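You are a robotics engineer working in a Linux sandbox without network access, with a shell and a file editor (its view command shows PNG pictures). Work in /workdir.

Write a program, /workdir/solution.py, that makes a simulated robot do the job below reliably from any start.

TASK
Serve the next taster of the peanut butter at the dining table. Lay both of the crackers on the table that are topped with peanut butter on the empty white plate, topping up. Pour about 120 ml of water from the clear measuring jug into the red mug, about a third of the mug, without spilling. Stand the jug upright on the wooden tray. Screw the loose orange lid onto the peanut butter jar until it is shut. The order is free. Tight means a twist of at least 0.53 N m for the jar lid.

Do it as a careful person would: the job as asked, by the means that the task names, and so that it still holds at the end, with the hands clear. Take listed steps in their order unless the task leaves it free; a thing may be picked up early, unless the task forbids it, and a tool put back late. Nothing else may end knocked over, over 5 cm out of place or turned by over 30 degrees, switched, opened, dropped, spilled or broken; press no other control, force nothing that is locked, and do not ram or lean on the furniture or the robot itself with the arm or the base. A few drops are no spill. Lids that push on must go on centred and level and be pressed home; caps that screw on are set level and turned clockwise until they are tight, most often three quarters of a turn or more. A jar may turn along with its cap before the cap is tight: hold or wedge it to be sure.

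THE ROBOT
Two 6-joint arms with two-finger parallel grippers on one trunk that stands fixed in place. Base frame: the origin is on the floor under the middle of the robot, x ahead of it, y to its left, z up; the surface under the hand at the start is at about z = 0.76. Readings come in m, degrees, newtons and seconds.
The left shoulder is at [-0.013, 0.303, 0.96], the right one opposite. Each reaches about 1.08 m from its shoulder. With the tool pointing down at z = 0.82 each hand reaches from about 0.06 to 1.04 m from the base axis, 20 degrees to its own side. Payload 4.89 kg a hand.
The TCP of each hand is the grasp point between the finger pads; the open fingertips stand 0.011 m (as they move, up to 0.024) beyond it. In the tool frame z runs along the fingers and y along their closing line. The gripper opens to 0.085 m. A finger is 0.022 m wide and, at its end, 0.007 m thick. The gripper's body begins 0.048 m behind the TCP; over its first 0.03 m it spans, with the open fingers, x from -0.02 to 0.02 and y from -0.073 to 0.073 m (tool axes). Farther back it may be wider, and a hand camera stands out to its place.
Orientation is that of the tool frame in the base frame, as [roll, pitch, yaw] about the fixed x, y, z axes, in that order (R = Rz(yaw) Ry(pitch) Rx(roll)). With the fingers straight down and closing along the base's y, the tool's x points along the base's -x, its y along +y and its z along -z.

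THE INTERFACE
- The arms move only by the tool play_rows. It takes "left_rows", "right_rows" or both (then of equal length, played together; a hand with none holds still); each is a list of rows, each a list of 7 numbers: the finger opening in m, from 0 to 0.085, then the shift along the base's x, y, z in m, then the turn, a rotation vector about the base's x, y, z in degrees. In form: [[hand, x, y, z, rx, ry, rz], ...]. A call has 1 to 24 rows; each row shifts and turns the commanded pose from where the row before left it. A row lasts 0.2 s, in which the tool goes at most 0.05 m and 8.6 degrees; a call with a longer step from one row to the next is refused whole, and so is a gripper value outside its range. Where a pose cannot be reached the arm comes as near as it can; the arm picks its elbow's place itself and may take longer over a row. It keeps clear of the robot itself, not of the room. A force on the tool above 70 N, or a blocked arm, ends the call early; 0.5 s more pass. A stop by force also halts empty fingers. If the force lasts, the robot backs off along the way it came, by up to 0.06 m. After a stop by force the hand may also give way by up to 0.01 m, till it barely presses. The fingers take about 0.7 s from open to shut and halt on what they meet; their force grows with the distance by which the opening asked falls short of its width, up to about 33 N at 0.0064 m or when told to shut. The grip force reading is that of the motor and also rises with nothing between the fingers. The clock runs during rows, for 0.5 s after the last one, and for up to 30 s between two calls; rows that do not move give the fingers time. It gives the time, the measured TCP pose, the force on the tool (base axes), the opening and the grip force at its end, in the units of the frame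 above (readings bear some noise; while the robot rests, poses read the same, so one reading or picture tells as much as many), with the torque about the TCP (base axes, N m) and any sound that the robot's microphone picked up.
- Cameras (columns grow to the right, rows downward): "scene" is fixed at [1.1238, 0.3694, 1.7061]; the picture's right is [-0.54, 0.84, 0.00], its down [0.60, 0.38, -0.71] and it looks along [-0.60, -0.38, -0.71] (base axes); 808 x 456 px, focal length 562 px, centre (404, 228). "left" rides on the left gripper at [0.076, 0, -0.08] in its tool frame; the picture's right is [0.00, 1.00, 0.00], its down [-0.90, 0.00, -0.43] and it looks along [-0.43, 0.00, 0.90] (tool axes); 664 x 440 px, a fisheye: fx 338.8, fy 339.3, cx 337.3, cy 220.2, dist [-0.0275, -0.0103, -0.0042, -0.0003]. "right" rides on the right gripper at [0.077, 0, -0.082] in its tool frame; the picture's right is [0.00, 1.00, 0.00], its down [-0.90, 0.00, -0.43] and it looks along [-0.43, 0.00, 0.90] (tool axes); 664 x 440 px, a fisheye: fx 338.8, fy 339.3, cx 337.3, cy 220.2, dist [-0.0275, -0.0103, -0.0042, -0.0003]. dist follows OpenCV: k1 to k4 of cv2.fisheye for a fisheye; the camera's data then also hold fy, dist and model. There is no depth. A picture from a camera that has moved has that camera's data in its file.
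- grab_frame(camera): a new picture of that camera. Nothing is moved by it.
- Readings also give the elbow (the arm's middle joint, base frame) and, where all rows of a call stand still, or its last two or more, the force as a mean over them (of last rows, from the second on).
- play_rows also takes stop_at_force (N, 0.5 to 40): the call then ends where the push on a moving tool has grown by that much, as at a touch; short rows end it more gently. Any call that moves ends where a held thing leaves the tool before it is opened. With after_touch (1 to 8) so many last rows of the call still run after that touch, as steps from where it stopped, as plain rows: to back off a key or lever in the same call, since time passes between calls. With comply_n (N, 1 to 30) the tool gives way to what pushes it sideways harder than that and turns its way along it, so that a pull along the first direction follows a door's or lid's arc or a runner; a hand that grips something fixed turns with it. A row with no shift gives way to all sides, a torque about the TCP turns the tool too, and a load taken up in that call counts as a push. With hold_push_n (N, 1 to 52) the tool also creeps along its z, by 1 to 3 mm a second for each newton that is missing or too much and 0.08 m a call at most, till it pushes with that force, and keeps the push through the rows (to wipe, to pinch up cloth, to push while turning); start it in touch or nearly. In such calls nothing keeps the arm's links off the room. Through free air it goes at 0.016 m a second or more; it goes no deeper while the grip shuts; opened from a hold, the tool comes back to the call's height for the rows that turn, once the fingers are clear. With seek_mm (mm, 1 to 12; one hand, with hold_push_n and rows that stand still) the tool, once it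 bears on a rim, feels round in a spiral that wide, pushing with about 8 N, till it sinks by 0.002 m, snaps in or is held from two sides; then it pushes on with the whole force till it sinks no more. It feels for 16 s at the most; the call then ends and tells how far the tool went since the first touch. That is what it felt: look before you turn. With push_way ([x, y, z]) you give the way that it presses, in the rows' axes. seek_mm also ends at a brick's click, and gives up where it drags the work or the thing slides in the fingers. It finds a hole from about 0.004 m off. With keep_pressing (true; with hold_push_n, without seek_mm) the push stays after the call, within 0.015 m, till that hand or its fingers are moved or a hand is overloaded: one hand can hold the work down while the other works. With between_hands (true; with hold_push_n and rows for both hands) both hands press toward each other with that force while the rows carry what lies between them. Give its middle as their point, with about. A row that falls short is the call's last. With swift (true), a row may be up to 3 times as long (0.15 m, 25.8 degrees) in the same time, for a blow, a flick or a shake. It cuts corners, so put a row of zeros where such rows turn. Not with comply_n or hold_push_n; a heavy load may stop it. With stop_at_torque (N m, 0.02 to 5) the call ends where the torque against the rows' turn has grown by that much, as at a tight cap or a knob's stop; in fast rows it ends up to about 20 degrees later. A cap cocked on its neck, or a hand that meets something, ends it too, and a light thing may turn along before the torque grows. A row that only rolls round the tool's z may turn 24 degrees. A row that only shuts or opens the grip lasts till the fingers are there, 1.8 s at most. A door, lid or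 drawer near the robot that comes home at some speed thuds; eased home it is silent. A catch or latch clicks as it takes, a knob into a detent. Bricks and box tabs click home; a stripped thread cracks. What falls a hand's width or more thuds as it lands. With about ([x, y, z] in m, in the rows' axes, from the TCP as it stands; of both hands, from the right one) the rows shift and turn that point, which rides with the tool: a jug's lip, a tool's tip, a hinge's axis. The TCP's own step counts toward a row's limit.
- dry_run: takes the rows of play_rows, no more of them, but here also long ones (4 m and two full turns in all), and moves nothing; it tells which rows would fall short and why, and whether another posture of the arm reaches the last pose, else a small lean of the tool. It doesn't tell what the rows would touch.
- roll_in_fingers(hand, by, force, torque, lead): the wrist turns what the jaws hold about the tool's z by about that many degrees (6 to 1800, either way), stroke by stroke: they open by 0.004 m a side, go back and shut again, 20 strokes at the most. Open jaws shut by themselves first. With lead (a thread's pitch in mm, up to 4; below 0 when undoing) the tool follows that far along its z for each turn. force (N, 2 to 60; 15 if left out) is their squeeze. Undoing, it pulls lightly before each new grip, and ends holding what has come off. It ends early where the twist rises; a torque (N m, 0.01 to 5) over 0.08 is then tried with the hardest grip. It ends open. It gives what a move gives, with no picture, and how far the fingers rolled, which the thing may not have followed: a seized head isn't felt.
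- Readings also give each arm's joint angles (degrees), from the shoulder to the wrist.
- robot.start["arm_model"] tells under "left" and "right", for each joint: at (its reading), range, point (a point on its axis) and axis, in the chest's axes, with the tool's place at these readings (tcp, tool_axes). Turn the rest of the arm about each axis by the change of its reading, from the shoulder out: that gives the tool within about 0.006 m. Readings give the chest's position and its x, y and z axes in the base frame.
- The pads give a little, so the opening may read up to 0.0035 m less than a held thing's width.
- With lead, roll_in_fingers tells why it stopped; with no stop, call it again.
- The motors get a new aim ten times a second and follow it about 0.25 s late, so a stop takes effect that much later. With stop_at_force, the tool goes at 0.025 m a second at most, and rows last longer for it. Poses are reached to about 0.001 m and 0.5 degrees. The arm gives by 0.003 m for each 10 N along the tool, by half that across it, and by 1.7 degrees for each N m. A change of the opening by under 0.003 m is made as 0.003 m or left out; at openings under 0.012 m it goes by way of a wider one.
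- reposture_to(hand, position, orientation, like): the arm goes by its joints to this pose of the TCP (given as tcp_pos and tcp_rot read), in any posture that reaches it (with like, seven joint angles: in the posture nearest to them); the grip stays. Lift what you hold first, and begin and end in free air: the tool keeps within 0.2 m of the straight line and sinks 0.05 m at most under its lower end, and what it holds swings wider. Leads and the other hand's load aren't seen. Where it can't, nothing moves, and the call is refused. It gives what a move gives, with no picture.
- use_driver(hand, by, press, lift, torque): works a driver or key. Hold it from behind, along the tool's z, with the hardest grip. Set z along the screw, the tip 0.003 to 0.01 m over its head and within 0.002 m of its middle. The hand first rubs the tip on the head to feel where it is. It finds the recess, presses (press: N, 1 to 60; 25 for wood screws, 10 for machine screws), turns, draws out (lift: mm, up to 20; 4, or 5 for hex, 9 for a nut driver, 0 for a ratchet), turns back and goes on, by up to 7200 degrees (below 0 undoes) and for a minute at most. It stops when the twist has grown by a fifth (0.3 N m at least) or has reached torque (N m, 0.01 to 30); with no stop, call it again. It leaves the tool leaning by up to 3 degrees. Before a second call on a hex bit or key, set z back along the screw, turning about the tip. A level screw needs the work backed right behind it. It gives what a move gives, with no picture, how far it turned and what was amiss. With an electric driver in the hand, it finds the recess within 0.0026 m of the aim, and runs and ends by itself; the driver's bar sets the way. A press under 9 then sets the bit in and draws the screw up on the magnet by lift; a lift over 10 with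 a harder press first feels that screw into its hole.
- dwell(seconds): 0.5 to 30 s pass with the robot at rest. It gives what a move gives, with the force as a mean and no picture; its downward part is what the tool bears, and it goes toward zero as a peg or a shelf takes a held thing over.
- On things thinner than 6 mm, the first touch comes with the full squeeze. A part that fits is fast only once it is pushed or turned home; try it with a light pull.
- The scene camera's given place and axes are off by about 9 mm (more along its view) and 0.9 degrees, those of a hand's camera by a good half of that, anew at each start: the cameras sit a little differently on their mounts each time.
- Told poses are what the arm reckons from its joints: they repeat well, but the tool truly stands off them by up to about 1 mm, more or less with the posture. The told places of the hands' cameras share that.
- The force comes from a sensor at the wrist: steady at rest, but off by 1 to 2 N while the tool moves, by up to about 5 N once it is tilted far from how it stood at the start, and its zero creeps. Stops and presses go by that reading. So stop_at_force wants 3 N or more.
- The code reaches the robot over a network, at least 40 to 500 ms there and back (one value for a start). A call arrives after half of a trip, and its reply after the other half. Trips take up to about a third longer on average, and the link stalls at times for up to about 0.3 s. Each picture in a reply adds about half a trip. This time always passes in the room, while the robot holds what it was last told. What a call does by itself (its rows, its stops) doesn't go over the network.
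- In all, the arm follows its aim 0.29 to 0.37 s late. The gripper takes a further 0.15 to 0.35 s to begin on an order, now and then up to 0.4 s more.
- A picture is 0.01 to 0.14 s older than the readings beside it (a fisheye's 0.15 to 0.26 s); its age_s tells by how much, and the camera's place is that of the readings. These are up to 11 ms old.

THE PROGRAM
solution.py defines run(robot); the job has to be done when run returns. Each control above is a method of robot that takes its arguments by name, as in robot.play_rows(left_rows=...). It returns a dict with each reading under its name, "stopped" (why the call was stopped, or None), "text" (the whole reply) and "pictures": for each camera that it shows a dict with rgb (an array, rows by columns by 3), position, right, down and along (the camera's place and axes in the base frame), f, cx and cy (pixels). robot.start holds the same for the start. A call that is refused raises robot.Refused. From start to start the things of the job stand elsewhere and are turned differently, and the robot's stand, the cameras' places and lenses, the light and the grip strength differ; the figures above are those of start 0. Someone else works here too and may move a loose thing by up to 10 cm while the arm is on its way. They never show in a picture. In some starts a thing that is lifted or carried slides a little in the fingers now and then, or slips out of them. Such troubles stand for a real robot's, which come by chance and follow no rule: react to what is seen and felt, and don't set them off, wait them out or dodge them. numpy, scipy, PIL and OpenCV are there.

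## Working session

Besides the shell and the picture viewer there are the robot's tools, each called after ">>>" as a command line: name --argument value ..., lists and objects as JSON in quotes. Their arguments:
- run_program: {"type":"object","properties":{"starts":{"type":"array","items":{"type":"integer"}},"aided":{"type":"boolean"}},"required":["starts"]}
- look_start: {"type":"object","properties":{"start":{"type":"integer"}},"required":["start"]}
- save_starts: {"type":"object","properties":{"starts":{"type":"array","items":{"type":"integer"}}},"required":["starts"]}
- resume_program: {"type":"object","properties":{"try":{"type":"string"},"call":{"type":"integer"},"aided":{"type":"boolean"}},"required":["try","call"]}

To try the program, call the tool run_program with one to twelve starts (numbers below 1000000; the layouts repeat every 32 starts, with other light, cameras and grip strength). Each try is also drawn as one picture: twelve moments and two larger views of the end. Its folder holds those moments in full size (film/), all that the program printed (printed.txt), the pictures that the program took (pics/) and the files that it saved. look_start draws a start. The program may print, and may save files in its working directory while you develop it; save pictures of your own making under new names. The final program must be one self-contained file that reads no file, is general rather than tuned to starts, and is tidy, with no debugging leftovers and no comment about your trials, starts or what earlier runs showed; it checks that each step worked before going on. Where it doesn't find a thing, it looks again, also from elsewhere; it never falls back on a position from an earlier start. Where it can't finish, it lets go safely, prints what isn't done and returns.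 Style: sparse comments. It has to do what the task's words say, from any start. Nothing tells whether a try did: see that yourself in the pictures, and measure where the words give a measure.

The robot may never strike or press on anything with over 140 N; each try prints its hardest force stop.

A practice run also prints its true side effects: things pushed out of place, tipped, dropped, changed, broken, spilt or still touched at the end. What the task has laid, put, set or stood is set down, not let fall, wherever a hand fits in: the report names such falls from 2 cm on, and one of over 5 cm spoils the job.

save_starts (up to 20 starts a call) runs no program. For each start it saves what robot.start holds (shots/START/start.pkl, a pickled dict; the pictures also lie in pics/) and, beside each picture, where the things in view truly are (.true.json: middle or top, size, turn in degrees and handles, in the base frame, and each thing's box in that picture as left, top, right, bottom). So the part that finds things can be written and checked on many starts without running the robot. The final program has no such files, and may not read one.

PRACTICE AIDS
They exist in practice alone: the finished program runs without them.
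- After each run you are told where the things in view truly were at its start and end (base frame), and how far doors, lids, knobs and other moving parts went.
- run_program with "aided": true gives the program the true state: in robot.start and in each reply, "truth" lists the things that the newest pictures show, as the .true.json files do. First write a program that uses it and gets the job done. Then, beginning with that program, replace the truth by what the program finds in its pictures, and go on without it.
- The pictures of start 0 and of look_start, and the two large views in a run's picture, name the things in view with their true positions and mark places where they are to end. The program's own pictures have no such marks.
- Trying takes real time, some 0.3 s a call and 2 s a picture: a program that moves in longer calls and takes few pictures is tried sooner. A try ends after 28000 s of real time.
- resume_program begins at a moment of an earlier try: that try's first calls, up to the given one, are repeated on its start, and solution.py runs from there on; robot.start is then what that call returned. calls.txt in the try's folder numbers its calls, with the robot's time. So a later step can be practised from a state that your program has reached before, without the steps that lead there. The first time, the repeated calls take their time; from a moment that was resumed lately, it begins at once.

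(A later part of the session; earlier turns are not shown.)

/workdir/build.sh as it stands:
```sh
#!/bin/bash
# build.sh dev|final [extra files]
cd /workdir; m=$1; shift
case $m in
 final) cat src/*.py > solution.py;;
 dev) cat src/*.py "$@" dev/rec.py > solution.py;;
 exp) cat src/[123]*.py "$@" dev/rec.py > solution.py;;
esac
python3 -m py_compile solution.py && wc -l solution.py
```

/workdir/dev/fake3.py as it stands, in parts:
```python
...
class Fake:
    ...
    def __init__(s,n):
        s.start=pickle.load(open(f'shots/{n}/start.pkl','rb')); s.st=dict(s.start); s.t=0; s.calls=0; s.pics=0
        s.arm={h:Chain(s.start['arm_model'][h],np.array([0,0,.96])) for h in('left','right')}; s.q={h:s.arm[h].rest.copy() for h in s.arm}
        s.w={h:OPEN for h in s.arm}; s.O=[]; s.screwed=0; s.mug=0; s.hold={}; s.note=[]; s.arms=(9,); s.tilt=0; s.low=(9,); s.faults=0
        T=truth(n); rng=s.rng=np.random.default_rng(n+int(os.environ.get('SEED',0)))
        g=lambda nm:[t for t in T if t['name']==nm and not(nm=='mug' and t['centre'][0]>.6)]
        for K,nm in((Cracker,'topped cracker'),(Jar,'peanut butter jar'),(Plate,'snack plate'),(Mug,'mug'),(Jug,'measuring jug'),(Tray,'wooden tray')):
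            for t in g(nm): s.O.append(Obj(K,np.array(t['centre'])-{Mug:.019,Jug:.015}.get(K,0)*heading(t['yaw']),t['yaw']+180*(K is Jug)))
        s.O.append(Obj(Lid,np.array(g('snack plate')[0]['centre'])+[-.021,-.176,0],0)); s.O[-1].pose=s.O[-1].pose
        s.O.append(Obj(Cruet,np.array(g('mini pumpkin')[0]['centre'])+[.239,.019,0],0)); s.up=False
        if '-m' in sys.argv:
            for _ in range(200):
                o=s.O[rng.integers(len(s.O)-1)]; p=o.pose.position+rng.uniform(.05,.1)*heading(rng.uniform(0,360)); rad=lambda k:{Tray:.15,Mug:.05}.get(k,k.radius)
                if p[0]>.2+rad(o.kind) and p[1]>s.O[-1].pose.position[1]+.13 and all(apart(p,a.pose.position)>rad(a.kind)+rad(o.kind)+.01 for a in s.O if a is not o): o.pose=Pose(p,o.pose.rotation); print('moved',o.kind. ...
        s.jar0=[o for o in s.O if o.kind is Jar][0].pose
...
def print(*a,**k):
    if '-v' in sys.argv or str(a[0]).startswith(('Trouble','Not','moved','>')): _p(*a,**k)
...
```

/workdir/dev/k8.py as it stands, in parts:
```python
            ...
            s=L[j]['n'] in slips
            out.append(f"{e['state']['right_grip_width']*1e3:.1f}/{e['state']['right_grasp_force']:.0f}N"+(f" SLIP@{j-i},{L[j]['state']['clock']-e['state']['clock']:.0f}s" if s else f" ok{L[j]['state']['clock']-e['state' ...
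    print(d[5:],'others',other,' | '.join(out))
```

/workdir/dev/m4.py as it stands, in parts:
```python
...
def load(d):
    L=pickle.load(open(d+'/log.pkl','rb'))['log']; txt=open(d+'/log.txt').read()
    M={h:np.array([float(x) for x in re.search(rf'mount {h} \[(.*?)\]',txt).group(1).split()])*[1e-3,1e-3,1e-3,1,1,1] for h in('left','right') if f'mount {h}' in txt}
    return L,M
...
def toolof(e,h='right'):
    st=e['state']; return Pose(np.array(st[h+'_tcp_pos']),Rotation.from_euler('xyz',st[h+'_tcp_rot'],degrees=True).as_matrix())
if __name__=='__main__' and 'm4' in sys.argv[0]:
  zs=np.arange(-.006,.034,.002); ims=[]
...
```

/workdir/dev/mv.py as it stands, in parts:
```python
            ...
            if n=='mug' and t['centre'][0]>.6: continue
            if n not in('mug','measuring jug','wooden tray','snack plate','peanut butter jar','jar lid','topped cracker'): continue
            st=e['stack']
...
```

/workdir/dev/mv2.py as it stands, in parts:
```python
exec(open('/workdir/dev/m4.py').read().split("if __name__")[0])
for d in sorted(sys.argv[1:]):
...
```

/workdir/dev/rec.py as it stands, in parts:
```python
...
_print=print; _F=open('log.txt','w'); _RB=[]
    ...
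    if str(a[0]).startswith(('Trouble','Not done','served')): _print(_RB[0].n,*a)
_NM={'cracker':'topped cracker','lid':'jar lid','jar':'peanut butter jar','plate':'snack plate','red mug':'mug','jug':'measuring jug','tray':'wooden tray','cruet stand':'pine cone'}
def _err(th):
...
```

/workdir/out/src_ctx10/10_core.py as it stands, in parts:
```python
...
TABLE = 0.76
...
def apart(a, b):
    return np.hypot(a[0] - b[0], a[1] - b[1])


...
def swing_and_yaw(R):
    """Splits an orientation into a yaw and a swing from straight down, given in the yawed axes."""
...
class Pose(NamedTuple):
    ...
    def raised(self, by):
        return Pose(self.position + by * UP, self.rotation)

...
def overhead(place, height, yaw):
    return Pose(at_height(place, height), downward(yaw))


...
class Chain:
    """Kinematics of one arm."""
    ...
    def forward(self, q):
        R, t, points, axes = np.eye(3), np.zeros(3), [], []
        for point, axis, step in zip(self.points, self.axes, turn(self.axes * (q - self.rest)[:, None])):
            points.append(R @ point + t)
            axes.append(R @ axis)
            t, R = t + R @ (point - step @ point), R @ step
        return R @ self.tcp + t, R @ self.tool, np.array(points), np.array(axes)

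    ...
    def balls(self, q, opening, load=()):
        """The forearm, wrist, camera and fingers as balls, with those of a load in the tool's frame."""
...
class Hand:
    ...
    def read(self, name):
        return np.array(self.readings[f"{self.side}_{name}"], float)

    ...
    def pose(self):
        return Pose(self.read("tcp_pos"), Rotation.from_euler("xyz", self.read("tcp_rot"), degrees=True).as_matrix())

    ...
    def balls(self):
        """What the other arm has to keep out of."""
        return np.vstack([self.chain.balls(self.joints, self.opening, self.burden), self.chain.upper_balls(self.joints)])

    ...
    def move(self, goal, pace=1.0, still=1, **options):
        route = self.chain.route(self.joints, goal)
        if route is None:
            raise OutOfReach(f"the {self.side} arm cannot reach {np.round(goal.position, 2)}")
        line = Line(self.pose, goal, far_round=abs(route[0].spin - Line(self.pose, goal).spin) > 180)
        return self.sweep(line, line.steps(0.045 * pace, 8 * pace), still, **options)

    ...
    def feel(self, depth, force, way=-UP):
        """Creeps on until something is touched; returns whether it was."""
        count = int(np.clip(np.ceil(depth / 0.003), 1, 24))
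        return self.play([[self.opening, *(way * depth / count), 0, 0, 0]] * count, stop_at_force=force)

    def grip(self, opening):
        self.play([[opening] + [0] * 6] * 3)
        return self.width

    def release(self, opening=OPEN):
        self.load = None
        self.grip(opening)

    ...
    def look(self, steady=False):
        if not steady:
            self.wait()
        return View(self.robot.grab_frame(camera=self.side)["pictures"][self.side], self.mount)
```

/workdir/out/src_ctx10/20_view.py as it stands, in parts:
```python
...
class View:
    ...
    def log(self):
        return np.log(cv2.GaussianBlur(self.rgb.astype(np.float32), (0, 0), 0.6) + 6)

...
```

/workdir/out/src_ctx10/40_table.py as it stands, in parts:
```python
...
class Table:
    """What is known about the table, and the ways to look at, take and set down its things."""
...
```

```bash
cd /workdir; cat > dev/mv3.py <<'E'
exec(open('/workdir/dev/m4.py').read().split("if __name__")[0])
for d in sorted(sys.argv[1:]):
    L,M=load(d); last={}
    for e in L:
        if 'pic' not in e: continue
        for t in e['truth'] or []:
            n=t['name']
            if 'centre' not in t or n not in('snack plate','tasting card','wooden tray','mug','pine cone','mini pumpkin') or (n=='mug' and t['centre'][0]>.6): continue
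            if n in last and .002<apart(last[n][0],t['centre']): print(d[5:],n,last[n][1],'->',e['n'],e['stack'][1:5],np.round(np.subtract(t['centre'],last[n][0]),3))
            last[n]=t['centre'],e['n']
E
python3 dev/mv3.py runs/031* runs/033* | head; python3 - <<'E'
exec(open('/workdir/dev/m4.py').read().split("if __name__")[0])
L,M=load('runs/033_start300002')
for e in L[64:152]:
    if e['call']=='play_rows' or any(t['name']=='snack plate' for t in e['truth'] or []) and 'pic' in e:
        p=[t['centre'] for t in e['truth'] or [] if t['name']=='snack plate']
        print(e['n'],'/'.join(e['stack'][2:5]),toolof(e).position.round(3),np.round(e['state']['right_tcp_rot']),e['state']['right_force'],p if 'pic' in e else '')
E
```

```text
033_start300002 snack plate 146 -> 153 ['do', 'look'] [-0.004 -0.027  0.   ]
033_start300002 tasting card 174 -> 198 ['do', 'hold_jar', 'look'] [ 0.012 -0.01   0.   ]
033_start38411 tasting card 183 -> 206 ['do', 'hold_jar', 'look'] [ 0.006 -0.003  0.   ]
033_start600005 tasting card 168 -> 191 ['do', 'hold_jar', 'look'] [ 0.016 -0.01   0.   ]
033_start800007 tasting card 195 -> 218 ['do', 'hold_jar', 'look'] [-0.019  0.029  0.   ]
65 take_jug/g/seize [ 0.364 -0.192  0.863] [180. -70. 150.] [0.2, 0.3, -3.6] 
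66 take_jug/g/seize [ 0.364 -0.192  0.863] [-178.  -70.  148.] [-2.2, -2.0, -3.0] 
67 take_jug/g/seize [ 0.368 -0.194  0.894] [-177.  -70.  147.] [-1.1, -0.4, -10.0] 
68 g/pour/settle [ 0.368 -0.194  0.894] [-176.  -70.  147.] [-1.4, -0.3, -10.0] 
70 g/pour/settle [ 0.368 -0.194  0.894] [-176.  -70.  147.] [-1.2, -0.4, -9.8] [[0.62, -0.13, 0.77]]
71 g/pour/go [ 0.368 -0.194  0.985] [-176.  -70.  147.] [-1.0, 0.2, -9.8] 
72 g/pour/go [0.532 0.095 0.986] [-173.  -69.   99.] [-3.1, -0.9, -7.8] 
73 g/pour/go [0.534 0.095 0.926] [-171.  -70.   96.] [-2.4, -0.8, -7.4] 
74 g/pour/go [0.534 0.095 0.926] [-171.  -70.   96.] [-2.2, -0.5, -7.8] 
76 g/pour/confirm [0.534 0.095 0.926] [-171.  -70.   96.] [-2.3, -0.5, -7.7] [[0.62, -0.13, 0.77]]
77 g/pour/meter [0.519 0.094 0.945] [158. -69. 125.] [-2.2, -0.8, -7.6] 
79 g/pour/meter [0.519 0.094 0.945] [158. -69. 125.] [-2.3, -0.8, -7.6] [[0.62, -0.13, 0.77]]
80 g/pour/meter [0.519 0.094 0.945] [158. -69. 125.] [-2.3, -0.8, -7.6] [[0.62, -0.13, 0.77]]
81 g/pour/meter [0.453 0.075 0.98 ] [113. -47. 164.] [-2.9, -1.0, -7.1] 
83 g/pour/meter [0.453 0.075 0.98 ] [113. -47. 164.] [-2.9, -0.8, -6.9] [[0.62, -0.13, 0.77]]
84 g/pour/meter [0.453 0.075 0.98 ] [113. -47. 164.] [-2.9, -0.8, -6.9] [[0.62, -0.13, 0.77]]
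85 g/pour/meter [0.426 0.069 0.989] [108. -40. 169.] [-2.7, -1.2, -7.1] 
87 g/pour/meter [0.426 0.069 0.989] [108. -40. 169.] [-2.7, -1.0, -7.3] [[0.62, -0.13, 0.77]]
88 g/pour/meter [0.426 0.069 0.989] [108. -40. 169.] [-2.7, -1.0, -7.3] [[0.62, -0.13, 0.77]]
89 g/pour/meter [0.414 0.065 1.   ] [104. -35. 170.] [-2.4, -1.0, -7.4] 
90 g/pour/meter [0.414 0.065 1.   ] [104. -35. 170.] [-2.4, -1.0, -7.4] [[0.62, -0.13, 0.77]]
91 g/pour/meter [0.414 0.065 1.   ] [104. -35. 170.] [-2.4, -1.0, -7.4] [[0.62, -0.13, 0.77]]
92 g/pour/meter [0.414 0.065 1.002] [104. -34. 171.] [-2.6, -1.0, -7.2] 
93 g/pour/meter [0.414 0.065 1.002] [104. -34. 171.] [-2.6, -1.0, -7.2] [[0.62, -0.13, 0.77]]
94 g/pour/meter [0.414 0.065 1.002] [104. -34. 171.] [-2.6, -1.0, -7.2] [[0.62, -0.13, 0.77]]
95 g/pour/meter [0.411 0.065 1.003] [104. -34. 171.] [-3.0, -1.2, -6.4] 
96 g/pour/meter [0.411 0.065 1.003] [104. -34. 171.] [-3.0, -1.2, -6.4] [[0.62, -0.13, 0.77]]
97 g/pour/meter [0.411 0.065 1.003] [104. -34. 171.] [-3.0, -1.2, -6.4] [[0.62, -0.13, 0.77]]
98 g/pour/meter [0.41  0.064 1.005] [104. -33. 171.] [-2.9, -1.0, -6.8] 
99 g/pour/meter [0.41  0.064 1.005] [104. -33. 171.] [-2.9, -1.0, -6.8] [[0.62, -0.13, 0.77]]
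100 g/pour/meter [0.41  0.064 1.005] [104. -33. 171.] [-2.9, -1.0, -6.8] [[0.62, -0.13, 0.77]]
101 g/pour/meter [0.409 0.065 1.006] [103. -32. 171.] [-3.2, -1.4, -6.7] 
102 g/pour/meter [0.409 0.065 1.006] [103. -32. 171.] [-3.2, -1.4, -6.7] [[0.62, -0.13, 0.77]]
103 g/pour/meter [0.409 0.065 1.006] [103. -32. 171.] [-3.2, -1.4, -6.7] [[0.62, -0.13, 0.77]]
104 g/pour/meter [0.408 0.064 1.008] [103. -32. 171.] [-2.6, -1.4, -6.6] 
105 g/pour/meter [0.408 0.064 1.008] [103. -32. 171.] [-2.6, -1.4, -6.6] [[0.62, -0.13, 0.77]]
106 g/pour/meter [0.408 0.064 1.008] [103. -32. 171.] [-2.6, -1.4, -6.6] [[0.62, -0.13, 0.77]]
107 g/pour/meter [0.408 0.064 1.008] [103. -32. 171.] [-2.5, -1.2, -6.3] 
108 g/pour/meter [0.408 0.064 1.008] [103. -32. 171.] [-2.5, -1.2, -6.3] [[0.62, -0.13, 0.77]]
109 g/pour/meter [0.408 0.064 1.008] [103. -32. 171.] [-2.5, -1.2, -6.3] [[0.62, -0.13, 0.77]]
110 g/pour/meter [0.407 0.063 1.009] [103. -31. 172.] [-2.9, -1.5, -6.2] 
111 g/pour/meter [0.407 0.063 1.009] [103. -31. 172.] [-2.9, -1.5, -6.2] [[0.62, -0.13, 0.77]]
112 g/pour/meter [0.407 0.063 1.009] [103. -31. 172.] [-2.9, -1.5, -6.2] [[0.62, -0.13, 0.77]]
113 g/pour/meter [0.406 0.064 1.009] [103. -31. 171.] [-2.6, -1.0, -6.3] 
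114 g/pour/meter [0.406 0.064 1.009] [103. -31. 171.] [-2.6, -1.0, -6.3] [[0.62, -0.13, 0.77]]
115 g/pour/meter [0.406 0.064 1.009] [103. -31. 171.] [-2.6, -1.0, -6.3] [[0.62, -0.13, 0.77]]
116 g/pour/meter [0.407 0.064 1.007] [102. -31. 178.] [-3.0, -1.5, -6.5] 
117 g/pour/meter [0.407 0.064 1.007] [102. -31. 178.] [-3.0, -1.5, -6.5] [[0.62, -0.13, 0.77]]
118 g/pour/meter [0.407 0.064 1.007] [102. -31. 178.] [-3.0, -1.5, -6.5] [[0.62, -0.13, 0.77]]
119 g/pour/meter [0.407 0.064 1.009] [102. -31. 178.] [-3.2, -1.2, -6.6] 
120 g/pour/meter [0.407 0.064 1.009] [102. -31. 178.] [-3.2, -1.2, -6.6] [[0.62, -0.13, 0.77]]
121 g/pour/meter [0.407 0.064 1.009] [102. -31. 178.] [-3.2, -1.2, -6.6] [[0.62, -0.13, 0.77]]
122 g/pour/meter [0.405 0.064 1.009] [102. -31. 177.] [-3.1, -1.7, -6.5] 
123 g/pour/meter [0.405 0.064 1.009] [102. -31. 177.] [-3.1, -1.7, -6.5] [[0.62, -0.13, 0.77]]
124 g/pour/meter [0.405 0.064 1.009] [102. -31. 177.] [-3.1, -1.7, -6.5] [[0.62, -0.13, 0.77]]
125 g/pour/meter [0.405 0.064 1.01 ] [102. -30. 178.] [-3.0, -1.0, -6.6] 
126 g/pour/meter [0.405 0.064 1.01 ] [102. -30. 178.] [-3.0, -1.0, -6.6] [[0.62, -0.13, 0.77]]
127 g/pour/meter [0.405 0.064 1.01 ] [102. -30. 178.] [-3.0, -1.0, -6.6] [[0.62, -0.13, 0.77]]
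128 g/pour/meter [0.405 0.064 1.01 ] [102. -30. 178.] [-2.6, -1.0, -6.3] 
129 g/pour/meter [0.405 0.064 1.01 ] [102. -30. 178.] [-2.6, -1.0, -6.3] [[0.62, -0.13, 0.77]]
130 g/pour/meter [0.405 0.064 1.01 ] [102. -30. 178.] [-2.6, -1.0, -6.3] [[0.62, -0.13, 0.77]]
131 g/pour/meter [0.404 0.064 1.01 ] [102. -30. 178.] [-3.4, -1.1, -6.4] 
132 g/pour/meter [0.404 0.064 1.01 ] [102. -30. 178.] [-3.4, -1.1, -6.4] [[0.62, -0.13, 0.77]]
133 g/pour/tip [0.437 0.072 0.982] [107. -42. 174.] [-3.3, -1.2, -7.3] 
135 g/pour/tip [0.53  0.097 0.927] [-175.  -75.  103.] [-2.7, -1.3, -6.8] 
137 g/pour/look [0.53  0.097 0.927] [-175.  -75.  103.] [-3.0, -1.1, -6.6] [[0.62, -0.13, 0.77]]
138 stand_jug/settle/go [0.53  0.097 0.927] [-175.  -75.  103.] [-3.0, -1.1, -6.9] 
139 stand_jug/settle/go [0.53  0.097 0.927] [-175.  -75.  103.] [-3.1, -0.8, -7.0] 
141 stand_jug/settle/confirm [0.53  0.097 0.927] [-175.  -75.  103.] [-2.9, -0.7, -7.1] [[0.62, -0.13, 0.77]]
142 stand_jug/go/move [0.53  0.098 0.946] [-175.  -75.  103.] [-2.9, -1.2, -7.1] 
143 stand_jug/go/move [0.512 0.375 0.965] [-174.  -75.  102.] [-2.9, -1.5, -6.9] 
145 stand_jug/look [0.512 0.375 0.965] [-174.  -75.  102.] [-2.8, -1.6, -7.0] [[0.62, -0.13, 0.77]]
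146 stand_jug/g/check_hold [0.512 0.375 0.965] [-174.  -75.  102.] [-2.8, -1.6, -7.0] [[0.62, -0.13, 0.77]]
147 stand_jug/set_down/go [0.513 0.372 0.948] [-168.  -80.   96.] [-3.0, -1.1, -7.0] 
148 stand_jug/set_down/g [0.513 0.371 0.873] [-166.  -80.   95.] [-3.1, -1.0, -6.3] 
149 stand_jug/set_down/leave [0.513 0.372 0.873] [-166.  -80.   95.] [-3.0, -1.1, -2.4] 
150 stand_jug/set_down/leave [0.513 0.372 0.873] [-166.  -80.   95.] [-2.9, -1.1, -2.4] 
151 stand_jug/set_down/leave [0.532 0.316 0.884] [-166.  -80.   95.] [-3.3, -0.6, -2.8] 
```

View /workdir/runs/033_start300002/film.png

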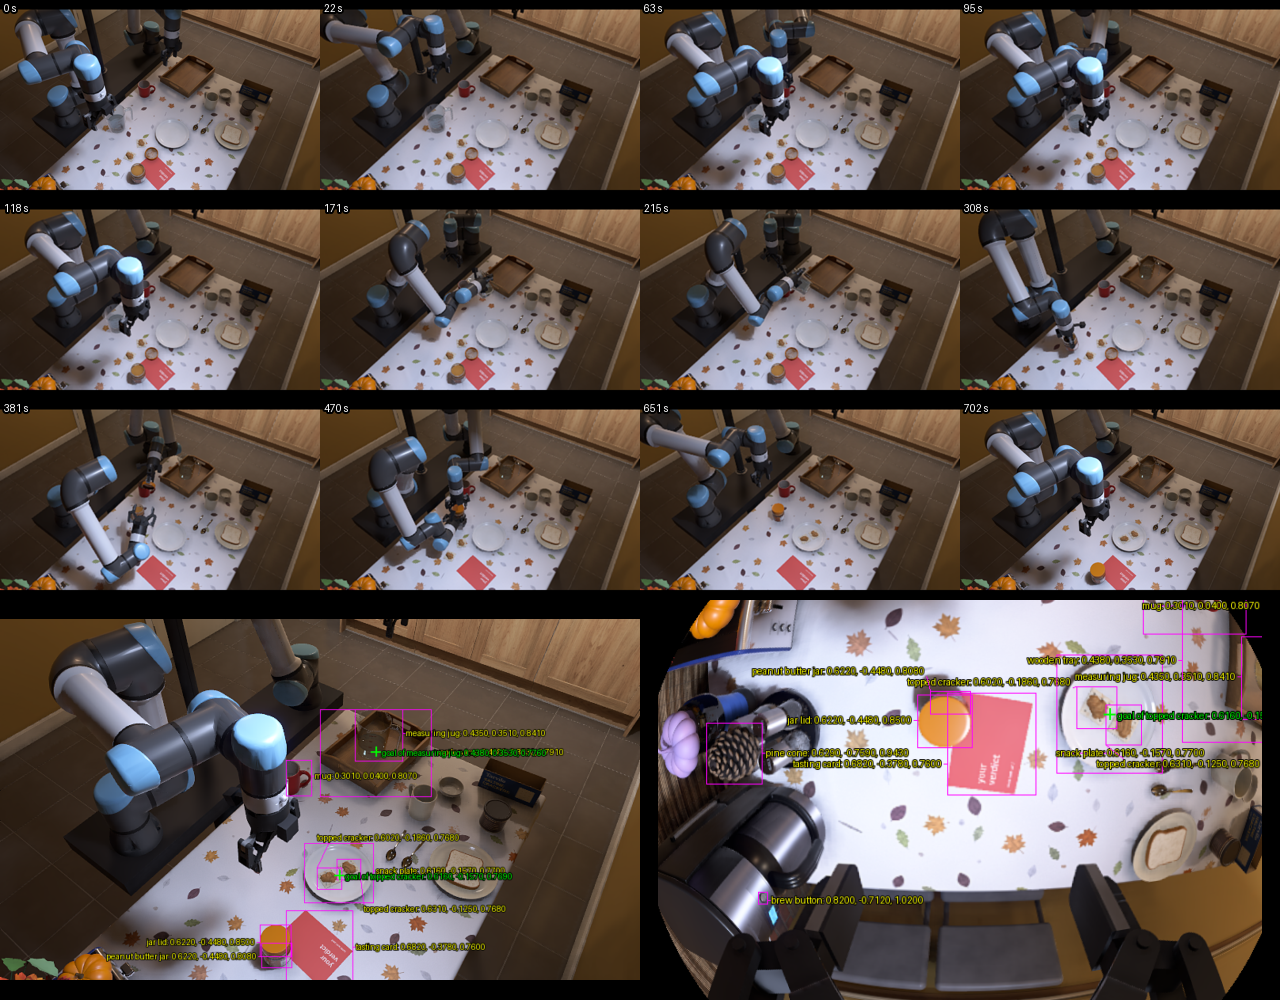

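```bash
cd /workdir; cat > dev/low.py <<'E'
exec(open('/workdir/dev/m4.py').read().split("if __name__")[0])
for d in sorted(sys.argv[1:]):
    D=pickle.load(open(d+'/log.pkl','rb')); L=D['log']; ch={h:Chain(D['model'][h],np.array(L[0]['state']['chest position'])) for h in('left','right')}
    low={}
    for e in L:
        if e['call']!='play_rows': continue
        for h in ch:
            b=ch[h].balls(np.array(e['state'][h+'_joint angles'])[Chain.JOINTS],.05)[10:]
            z=b[:,2]-b[:,3]-TABLE; k=h[0]+':'+([s for s in e['stack'] if s in('take_jug','pour','stand_jug','hand_over','hold_jar','let_go','lay')] or ['-'])[0]
            if z.min()<low.get(k,(.045,))[0]: low[k]=(z.min(),e['n'],z.argmin(),b[z.argmin(),:2])
    print(d[5:],*[f'{k} {v[0]*1e3:.0f}@{v[1]}#{v[2]}' for k,v in low.items() if k[2]!='-' and k[2:]!='lay'],sep=' | ')
E
python3 dev/low.py runs/031* runs/033*; python3 - <<'E'
exec(open('/workdir/dev/m4.py').read().split("if __name__")[0])
D=pickle.load(open('runs/033_start300002/log.pkl','rb')); L=D['log']; ch=Chain(D['model']['right'],np.array(L[0]['state']['chest position']))
for n in (148,151,183,184):
    q=np.array(L[n-1]['state']['right_joint angles'])[Chain.JOINTS]; print(n,L[n-1]['stack'][2:],q); print((ch.forward(q)[2]-[0,0,TABLE]).round(3)[2:].tolist(), ch.forward(q)[3].round(2)[3:].tolist())
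L,M=load('runs/033_start800007')
for e in L[194:219]:
    if e['call']=='play_rows' : print(e['n'],'/'.join(e['stack'][2:5]),toolof(e).position.round(3),np.round(e['state']['right_tcp_rot']),e['state']['right_force'],[t['centre'] for t in e['truth'] or [] if t['name']=='tasting card'])
E
```

```text
031_start23 | r:hold_jar 29@208#0 | r:let_go 29@286#0
031_start26 | r:hold_jar 29@205#0 | r:let_go 28@277#0
031_start27 | r:hold_jar 28@195#0 | r:let_go 28@273#0
031_start28 | r:hold_jar 28@202#0 | r:let_go 28@304#0
031_start29 | r:hold_jar 28@192#0 | r:let_go 28@266#0
031_start30 | r:hold_jar 28@195#0 | r:let_go 28@281#0
031_start31 | r:hold_jar 29@200#0 | r:let_go 29@278#0
033_start100000 | r:stand_jug 37@148#8 | r:hold_jar 29@199#0 | r:let_go 30@293#0
033_start12809 | r:hold_jar 28@209#0 | r:let_go 28@284#0
033_start200001 | r:hold_jar 28@201#0 | r:let_go 28@278#0
033_start25610 | r:hold_jar 28@213#0 | r:let_go 29@288#0
033_start300002 | r:stand_jug 7@148#8 | r:hold_jar 28@200#0 | r:let_go 28@286#0
033_start38411 | r:stand_jug 45@157#8 | r:hold_jar 29@208#0 | r:let_go 28@276#0
033_start400003 | r:hold_jar 29@200#0 | r:let_go 29@271#0
033_start500004 | r:hold_jar 29@221#0 | r:let_go 29@317#0
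033_start600005 | r:hold_jar 29@193#0 | r:let_go 29@265#0
033_start700006 | r:hold_jar 28@198#0 | r:let_go 28@273#0
033_start800007 | r:hold_jar 28@220#0 | r:let_go 28@290#0
033_start900008 | r:hold_jar 30@204#0 | r:let_go 29@280#0
148 ['stand_jug', 'set_down', 'g', 'feel', 'play'] [ 36.9  74.6  54.3 189.7  20.4 154.9]
[[0.383, -0.168, 0.313], [0.627, 0.015, 0.067], [0.551, 0.116, 0.067], [0.558, 0.239, 0.137]] [[0.6, -0.8, 0.0], [-0.39, -0.29, -0.87], [-0.32, 0.93, -0.17]]
151 ['stand_jug', 'set_down', 'leave', 'approach', 'move', 'sweep', 'play'] [ 32.6  68.5  65.3 187.6  16.8 147.4]
[[0.389, -0.201, 0.356], [0.628, -0.049, 0.085], [0.559, 0.058, 0.085], [0.577, 0.183, 0.148]] [[0.54, -0.84, 0.0], [-0.5, -0.32, -0.81], [-0.32, 0.93, -0.17]]
183 ['fetch_lid', 'hand_over', 'move', 'sweep', 'play'] [ -8.3  38.6  99.4  14.5  38.3 -27.1]
[[0.323, -0.451, 0.532], [0.583, -0.489, 0.241], [0.601, -0.364, 0.241], [0.507, -0.27, 0.192]] [[-0.14, -0.99, -0.0], [0.55, -0.08, 0.83], [-0.4, 0.85, 0.34]]
184 ['fetch_lid', 'hand_over', 'grip', 'play'] [ -8.3  38.6  99.4  14.5  38.3 -27.1]
[[0.323, -0.451, 0.532], [0.583, -0.489, 0.241], [0.601, -0.364, 0.241], [0.507, -0.27, 0.192]] [[-0.14, -0.99, -0.0], [0.55, -0.08, 0.83], [-0.4, 0.85, 0.34]]
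196 fetch_lid/reach_for/go [ 0.647 -0.206  0.88 ] [-180.    0. -150.] [-0.2, -0.6, 0.8] [[0.72, -0.268, 0.76]]
197 fetch_lid/g/seize [ 0.647 -0.206  0.88 ] [-180.    0. -150.] [0.0, -0.8, 0.9] [[0.72, -0.268, 0.76]]
198 fetch_lid/g/seize [ 0.648 -0.206  0.78 ] [ 180.    0. -150.] [0.2, 0.5, 0.9] [[0.72, -0.268, 0.76]]
199 fetch_lid/g/seize [ 0.648 -0.206  0.78 ] [-180.    0. -150.] [0.8, -0.2, 3.4] [[0.708, -0.247, 0.76]]
200 fetch_lid/g/seize [ 0.647 -0.207  0.81 ] [ 180.   -0. -150.] [0.4, -0.2, -0.1] [[0.701, -0.239, 0.76]]
201 fetch_lid/hand_over/go [ 0.45 -0.15  1.  ] [ 180.   -0. -150.] [0.1, -0.2, 0.5] [[0.701, -0.239, 0.76]]
202 fetch_lid/hand_over/move [ 0.45 -0.15  1.  ] [180. -60. 135.] [-0.3, -0.5, 1.2] [[0.701, -0.239, 0.76]]
203 fetch_lid/hand_over/move [ 0.45 -0.15  1.  ] [ -1. -70. -64.] [-2.3, -1.9, 1.2] [[0.701, -0.239, 0.76]]
204 fetch_lid/hand_over/grip [ 0.45 -0.15  1.  ] [ -1. -70. -64.] [-2.3, -1.8, 1.1] [[0.701, -0.239, 0.76]]
205 fetch_lid/hand_over/go [ 0.45 -0.15  1.  ] [ -1. -70. -64.] [-2.1, -1.8, 1.0] [[0.701, -0.239, 0.76]]
206 fetch_lid/hand_over/move [ 0.45 -0.15  1.  ] [ -1. -70. -64.] [-2.0, -1.7, 1.1] [[0.701, -0.239, 0.76]]
207 fetch_lid/hand_over/move [ 0.45 -0.15  1.  ] [ -1. -70. -64.] [-2.2, -1.8, 1.1] [[0.701, -0.239, 0.76]]
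208 fetch_lid/hand_over/approach [ 0.45 -0.15  1.  ] [ -1. -70. -64.] [-2.5, -2.0, 1.0] [[0.701, -0.239, 0.76]]
209 fetch_lid/hand_over/grip [ 0.45  -0.15   1.001] [ -1. -70. -64.] [-2.4, -2.8, 5.3] [[0.701, -0.239, 0.76]]
210 fetch_lid/hand_over/release [ 0.45  -0.15   1.002] [ -1. -70. -64.] [-2.6, -1.9, 1.9] [[0.701, -0.239, 0.76]]
211 fetch_lid/hand_over/move [ 0.474 -0.201  0.979] [ -1. -70. -64.] [-2.7, -1.7, 1.6] [[0.701, -0.239, 0.76]]
212 fetch_lid/hand_over/move [ 0.474 -0.201  0.979] [ -1. -70. -64.] [-3.3, -1.6, 1.9] [[0.701, -0.239, 0.76]]
213 hold_jar/go/move [ 0.474 -0.201  0.979] [ -1. -70. -64.] [-3.0, -1.8, 1.9] [[0.701, -0.239, 0.76]]
214 hold_jar/go/move [ 0.474 -0.201  0.979] [ -1. -70. -64.] [-2.9, -1.9, 2.0] [[0.701, -0.239, 0.76]]
215 hold_jar/grip/play [ 0.474 -0.201  0.979] [ -1. -70. -64.] [-3.2, -1.8, 2.1] [[0.701, -0.239, 0.76]]
216 hold_jar/move/sweep [ 0.438 -0.199  0.912] [180. -72. 110.] [-1.2, -1.3, 2.1] [[0.701, -0.239, 0.76]]
219 hold_jar/move/sweep [ 0.436 -0.186  0.806] [180. -72. 110.] [-1.9, -1.2, 2.2] [[0.701, -0.239, 0.76]]
```

```bash
cd /workdir; cat > dev/l11.py <<'E'
exec(open('/workdir/dev/m4.py').read().split("if __name__")[0])
for d in sorted(sys.argv[1:]):
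    L,M=load(d)
    S=[e for e in L if 'fetch_lid' in e['stack'] and 'seize' in e['stack']][:4]
    if len(S)<4: continue
    def T(e,n): return ([t for t in e['truth'] or [] if t['name']==n] or [None])[0]
    c=[T(e,'tasting card') for e in S]; l=[T(e,'jar lid') for e in S]
    if not all(c): print(d,'no card'); continue
    tool=toolof(S[1]); mv=[np.subtract(c[i]['centre'],c[i-1]['centre'])[:2]*1e3 for i in(1,2,3)]
    print(d[5:].ljust(16),'yaw',round(swing_and_yaw(tool.rotation)[1]),'h',round(tool.height*1e3,1),'lid off',((l[1]['centre']-tool.position)@tool.rotation*1e3)[:2].round(1),'F',np.subtract(S[2]['state']['right_force'],S[1]['state']['right_force']).round(1),'grip',S[2]['state']['right_grasp_force'],'card',*[m.round() for m in mv])
E
python3 dev/l11.py runs/029* runs/030* runs/031* runs/033*
```

```text
029_start16      yaw 30 h 19.1 lid off [-0.5 -0.5] F [-0.1  0.6  0.3] grip 25.6 card [0. 0.] [0. 0.] [0. 0.]
029_start17      yaw 60 h 19.7 lid off [0.3 1.2] F [ 0.1  0.  -0.2] grip 40.6 card [0. 0.] [0. 0.] [0. 0.]
029_start18      yaw 60 h 19.9 lid off [-0.5 -0.4] F [0.1 0.  0.8] grip 20.7 card [0. 0.] [ 26. -13.] [ 5. -3.]
029_start21      yaw 90 h 19.5 lid off [-1.2  0.3] F [-0.2  0.   0.3] grip 30.7 card [0. 0.] [ 7. -2.] [0. 0.]
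029_start22      yaw 60 h 19.1 lid off [-0.9  1.3] F [-0.6 -0.4  0.4] grip 28.6 card [0. 0.] [0. 0.] [0. 0.]
029_start25      yaw 60 h 20.4 lid off [0.5 0.3] F [ 0.2 -0.4 -0.4] grip 34.1 card [0. 0.] [0. 0.] [0. 0.]
030_start17      yaw -150 h 19.5 lid off [-2.2 -0.7] F [-0.2 -0.2  0.1] grip 40.8 card [0. 0.] [0. 0.] [0. 0.]
030_start22      yaw -60 h 19.8 lid off [0.2 0.3] F [-0.2  0.2  0.3] grip 29.0 card [0. 0.] [0. 0.] [0. 0.]
031_start23      yaw -150 h 18.5 lid off [-0.8  0.6] F [-0.2  0.5 -0.1] grip 41.7 card [0. 0.] [1. 0.] [0. 0.]
031_start26      yaw 60 h 19.0 lid off [-1.5 -1. ] F [-0.4 -0.6 -0.2] grip 41.7 card [0. 0.] [0. 0.] [0. 0.]
031_start27      yaw 30 h 19.8 lid off [-0.7 -0.4] F [0.  0.3 0.2] grip 23.7 card [0. 0.] [0. 0.] [0. 0.]
031_start28      yaw 90 h 19.3 lid off [-1.4  1. ] F [0.  0.  0.5] grip 30.4 card [0. 0.] [0. 0.] [0. 0.]
031_start29      yaw 90 h 20.0 lid off [-0.7  0.5] F [0.  0.3 0.3] grip 26.3 card [0. 0.] [0. 0.] [0. 0.]
031_start30      yaw 120 h 19.5 lid off [-1.6 -0.5] F [-0.1  0.2 -0.2] grip 40.7 card [0. 0.] [1. 0.] [0. 0.]
031_start31      yaw 60 h 19.4 lid off [-0.6  1.4] F [-0.1  0.1 -0.3] grip 33.6 card [0. 0.] [0. 0.] [0. 0.]
033_start100000  yaw 30 h 19.3 lid off [-0.6 -0.7] F [0.1 0.1 0.1] grip 20.5 card [0. 0.] [0. 0.] [0. 0.]
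033_start12809   yaw 30 h 20.3 lid off [-1.8  1.3] F [ 0.  -0.3 -0.2] grip 40.5 card [0. 0.] [0. 0.] [0. 0.]
033_start200001  yaw 120 h 19.3 lid off [-0.3  1. ] F [0.2 0.3 0.3] grip 31.7 card [0. 0.] [0. 0.] [0. 0.]
033_start25610   yaw 30 h 19.9 lid off [-0.6  1.3] F [-0.4  0.2  0.1] grip 38.9 card [0. 0.] [0. 0.] [0. 0.]
033_start300002  yaw 30 h 19.2 lid off [ 0.5 -1. ] F [-0.1 -0.2  2.8] grip 26.6 card [0. 0.] [ 9. -7.] [ 3. -3.]
033_start38411   yaw 60 h 19.4 lid off [ 0.5 -0.2] F [-0.1  0.  -0.1] grip 41.5 card [0. 0.] [ 6. -3.] [0. 0.]
033_start400003  yaw 90 h 18.9 lid off [-0.6 -1.6] F [0.5 0.2 0.3] grip 41.7 card [0. 0.] [1. 0.] [-1.  0.]
033_start500004  yaw 60 h 19.2 lid off [1.3 0.3] F [0.  0.4 0.9] grip 32.1 card [0. 0.] [0. 1.] [0. 0.]
033_start600005  yaw 60 h 19.8 lid off [-0.4 -0.2] F [ 0.3  0.  -0.6] grip 37.6 card [0. 0.] [ 16. -10.] [0. 0.]
033_start700006  yaw 120 h 20.0 lid off [2.2 1.2] F [-0.1  0.1 -0.1] grip 40.3 card [0. 0.] [0. 0.] [0. 0.]
033_start800007  yaw -150 h 20.1 lid off [-1.3 -0.5] F [ 0.6 -0.7  2.5] grip 28.7 card [0. 0.] [-12.  21.] [-7.  8.]
033_start900008  yaw 60 h 20.0 lid off [0.8 0.8] F [ 0.1 -0.5  1.5] grip 35.9 card [0. 0.] [0. 0.] [0. 0.]
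```

```bash
cd /workdir; cat > dev/c9.py <<'E'


def run(robot):
    table = Table(robot)
    hand = table.right
    def T(n): return [t for t in robot.last['truth'] if t['name']==n][0]
    table.things=[]
    hand.move(overhead((.63,-.27),.3,60)); hand.look()
    lid0=np.array(T('jar lid')['centre']); card0=np.array(T('tasting card')['centre'])
    res={}
    for k in range(24):
        v='ABC'[k%3]; yaw=(60,30)[k//3%2]
        lid=np.array(T('jar lid')['centre']); h=.0195+.003*(v=='B')
        off=np.random.default_rng(k).normal(size=3)*[.001,.001,0]
        hand.move(overhead(lid+off,.05,yaw),still=0); hand.move(overhead(lid+off,h,yaw),pace=.2)
        c=[np.array(T('tasting card')['centre'])]; f=hand.read('force')
        hand.grip(.0695 if v=='C' else 0); c.append(np.array(T('tasting card')['centre'])); f=hand.read('force')-f; g=hand.read('grasp_force')
        hand.move(hand.pose.raised(.01),pace=.2); c.append(np.array(T('tasting card')['centre']))
        hand.grip(0)
        hand.move(overhead(lid0+c[-1]-card0,h+.01,yaw),pace=.3)
        hand.feel(.02,3); hand.release(); hand.move(hand.pose.raised(.03),still=0); c.append(np.array(T('tasting card')['centre']))
        _print(v,yaw,'Fz',f[2].round(1),g,*[round(apart(a,b)*1e3) for a,b in zip(c,c[1:])])
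E
./build.sh dev dev/c9.py
```

```text
2020 solution.py
```

>>> run_program --starts '[600005,18]' --aided true

```text
start 600005: the program ran to its end; ended at 25 s after 12 calls; force stops 0; side effects: none; picture: runs/034_start600005/film.png
truly, at the start (base frame, m): topped cracker middle [0.611, -0.46, 0.762], turned -159.0 degrees; snack plate middle [0.67, -0.03, 0.77], turned 180.0 degrees; topped cracker middle [0.589, -0.37, 0.762], turned -165.0 degrees; measuring jug middle [0.413, -0.218, 0.832], turned 101.0 degrees; mug middle [0.377, 0.124, 0.807], turned -15.0 degrees; wooden tray middle [0.451, 0.334, 0.791], turned -6.0 degrees; peanut butter jar middle [0.887, -0.197, 0.808], turned 35.0 degrees; pine cone middle [0.679, -0.659, 0.943], turned -160.0 degrees; pepper shaker cap middle [0.653, -0.632, 0.864], turned 180.0 degrees; salt shaker cap middle [0.713, -0.632, 0.864], turned 180.0 degrees; vinegar cruet cap middle [0.655, -0.692, 0.864], turned 180.0 degrees; peanut butter dollop middle [0.61, -0.461, 0.769]; mini pumpkin middle [0.44, -0.678, 0.957], turned -160.0 degrees; painted pumpkin middle [0.642, -0.768, 0.983], turned 180.0 degrees; oil cruet cap middle [0.715, -0.692, 0.864], turned 180.0 degrees; pepper shaker middle [0.653, -0.632, 0.826], turned 180.0 degrees
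truly, at the end (base frame, m): 
truly, parts that move: frozen button slides from 0 (shut) to 2 (open) mm: -0 at the start, -0 to -0 on the way, -0 at the end; brew button slides from 0 (shut) to 2 (open) mm: -0 at the start, -0 to -0 on the way, -0 at the end; stop button slides from 0 (shut) to 2 (open) mm: -0 at the start, -0 to -0 on the way, -0 at the end
Traceback (most recent call last):
  File "solution.py", line 2018, in run
    try: _run(_RB[0])
         ~~~~^^^^^^^^
  File "solution.py", line 1949, in run
    hand.feel(.02,3); hand.release(); hand.move(hand.pose.raised(.03),still=0); c.append(np.array(T('tasting card')['centre']))
                                                                                                  ~^^^^^^^^^^^^^^^^
  File "solution.py", line 1934, in T
    def T(n): return [t for t in robot.last['truth'] if t['name']==n][0]
                     ~~~~~~~~~~~~~~~~~~~~~~~~~~~~~~~~~~~~~~~~~~~~~~~~^^^
IndexError: list index out of range

start 18: the program ran to its end; ended at 365 s after 219 calls; force stops 0; side effects: tasting card was pushed out of place; picture: runs/034_start18/film.png
truly, at the start (base frame, m): topped cracker middle [0.521, -0.488, 0.762], turned 165.0 degrees; snack plate middle [0.67, -0.08, 0.77], turned 180.0 degrees; topped cracker middle [0.524, -0.175, 0.762], turned -82.0 degrees; measuring jug middle [0.377, -0.162, 0.832], turned 104.0 degrees; mug middle [0.311, 0.069, 0.807], turned 98.0 degrees; wooden tray middle [0.412, 0.356, 0.791], turned -15.0 degrees; peanut butter jar middle [0.719, -0.436, 0.808], turned 47.0 degrees; peanut butter dollop middle [0.52, -0.488, 0.769]; mini pumpkin middle [0.44, -0.728, 0.957], turned -160.0 degrees; jar lid middle [0.648, -0.256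, 0.77], turned 180.0 degrees; peanut butter dollop middle [0.524, -0.174, 0.768]; frozen button middle [0.493, -0.674, 0.837], slid to -0.0 (shut 0.0, open 0.002); teaspoon middle [0.755, 0.085, 0.767], turned -85.0 degrees; mug middle [0.735, 0.255, 0.807], turned 150.0 degrees; tasting card middle [0.72, -0.318, 0.76], its own corners [[0.816, -0.272, 0.76], [0.647, -0.24, 0.76], [0.624, -0.364, 0.76], [0.793, -0.396, 0.76]], 100% lying open; pepper shaker cap middle [0.653, -0.682, 0.864], turned 180.0 degrees
truly, at the end (base frame, m): topped cracker middle [0.521, -0.488, 0.762], turned 165.0 degrees; snack plate middle [0.665, -0.068, 0.77], turned -179.0 degrees; topped cracker middle [0.524, -0.175, 0.762], turned -82.0 degrees; measuring jug middle [0.377, -0.162, 0.832], turned 104.0 degrees; mug middle [0.311, 0.069, 0.807], turned 98.0 degrees; wooden tray middle [0.412, 0.356, 0.791], turned -15.0 degrees; peanut butter jar middle [0.719, -0.436, 0.808], turned 47.0 degrees; jar lid middle [0.708, -0.222, 0.769], turned -176.0 degrees; tasting card middle [0.78, -0.283, 0.76], its own corners [[0.832, -0.19, 0.76], [0.676, -0.262, 0.76], [0.729, -0.376, 0.76], [0.885, -0.304, 0.76]], 100% lying open; peanut butter dollop middle [0.524, -0.174, 0.768]; teaspoon middle [0.755, 0.085, 0.767], turned -85.0 degrees; teaspoon middle [0.812, 0.09, 0.767], turned -92.0 degrees; peanut butter dollop middle [0.52, -0.488, 0.769]; mug middle [0.735, 0.255, 0.807], turned 150.0 degrees; slice of bread middle [0.958, 0.115, 0.773]; bread plate middle [0.958, 0.115, 0.77], turned 180.0 degrees
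truly, parts that move: frozen button slides from 0 (shut) to 2 (open) mm: -0 at the start, -0 to -0 on the way, -0 at the end
A 60 Fz 0.1 20.3 0 0 16
B 60 Fz 0.5 21.0 3 2 24
C 60 Fz 0.0 8.3 0 0 1
A 30 Fz 2.3 20.7 1 0 6
B 30 Fz 0.1 20.3 0 0 3
C 30 Fz 0.2 5.5 0 0 0
A 60 Fz 2.1 21.1 0 0 0
B 60 Fz 0.2 21.2 1 0 9
C 60 Fz 0.0 7.4 1 0 0
A 30 Fz 0.0 20.8 1 0 36
B 30 Fz 0.5 20.7 0 0 27
C 30 Fz 0.3 6.1 1 1 43
A 60 Fz -0.3 20.5 0 0 0
B 60 Fz 0.2 20.6 2 0 1
C 60 Fz -0.1 6.1 1 1 23
A 30 Fz 0.1 20.4 0 0 31
B 30 Fz 0.0 20.9 0 0 0
C 30 Fz -2.1 3.8 0 0 13
A 60 Fz -0.3 20.4 2 0 2
B 60 Fz -0.1 21.2 0 0 9
C 60 Fz 0.1 6.2 0 0 7
A 30 Fz 0.3 21.2 0 0 0
B 30 Fz 0.0 21.0 0 0 0
C 30 Fz -0.2 4.5 0 0 0
```

```bash
cd /workdir; cat > dev/j7.py <<'E'
exec(open('/workdir/dev/m4.py').read().split("if __name__")[0])
for d in sorted(sys.argv[1:]):
    L,M=load(d); txt=open(d+'/log.txt').read()
    H=[l for l in txt.splitlines() if 'hold jug' in l]
    S=[e for e in L if 'stand_jug' in e['stack'] and ('set_down' in e['stack'] or 'check_hold' in e['stack'])]
    o=[]
    for e in S:
        t=[t for t in e['truth'] or [] if t['name']=='measuring jug']
        if t: o.append(f"{t[0]['tilt']}/{-np.degrees(np.arcsin(toolof(e).rotation[2,2])):.0f}")
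    print(d[5:].ljust(16),' '.join(o),*[h.split()[0]+h.split('right')[1] for h in H])
E
python3 dev/j7.py runs/031* runs/033*
```

```text
031_start23      2/21 2/21 2/21 0/21 0/21 0/21 93 [-2.8 -0.   9.6] [3.6 0.5 0.5]
031_start26      1/20 1/20 1/20 0/20 0/20 0/20
031_start27      0/20 0/20 0/20 0/20 0/20 0/20
031_start28      0/20 0/20 0/20 0/20 0/20 0/20
031_start29      12/24 0/12 0/12 0/13 0/12 0/12 0/12 108 [-0.8  0.   4.2] [-0.6  3.6 -0.3] 137 [2.7 0.  2. ] [  4.2 -11.   -1. ]
031_start30      1/20 0/20 1/20 0/20 0/20 0/20
031_start31      0/20 1/20 1/20 0/20 0/20 0/20
033_start100000  10/20 2/12 1/11 1/11 0/11 0/11 0/11 143 [-0.2  0.   2.6] [-3.8 -8.5  1.2]
033_start12809   0/20 0/20 0/20 0/20 0/20 0/20
033_start200001  1/20 0/20 0/20 0/20 0/20 0/20
033_start25610   1/20 1/20 1/20 0/20 0/20 0/20
033_start300002  6/15 1/10 1/10 0/10 0/10 0/10 115 [-1.3  0.  -0.9] [-2.3 -5.1  1.9] 146 [ 0.4 -0.   2.1] [-1.  -4.8 -0.8]
033_start38411   3/14 3/14 3/14 0/14 0/14 0/14 87 [-0.4 -0.  -2.1] [-2.3 -6.3  1.5]
033_start400003  0/20 0/20 0/20 0/20 0/20 0/20
033_start500004  0/21 0/20 0/20 0/20 0/20 0/20
033_start600005  1/20 0/20 0/20 0/20 0/20 0/20
033_start700006  2/22 2/22 2/22 0/22 0/22 0/22 83 [0.5 0.  5.6] [ 0.9  4.1 -1.9] 87 [-0.1 -0.  -1.5] [ 1.2 -2.2  1.8]
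033_start800007  8/24 1/16 0/16 0/16 0/17 0/17 0/17 103 [ 0.4 -0.   3. ] [0.3 3.7 0.8] 150 [ 1.1 -0.  -5. ] [ 1.5 -7.1 -1.8]
033_start900008  0/20 0/20 0/20 0/20 0/20 0/20
```

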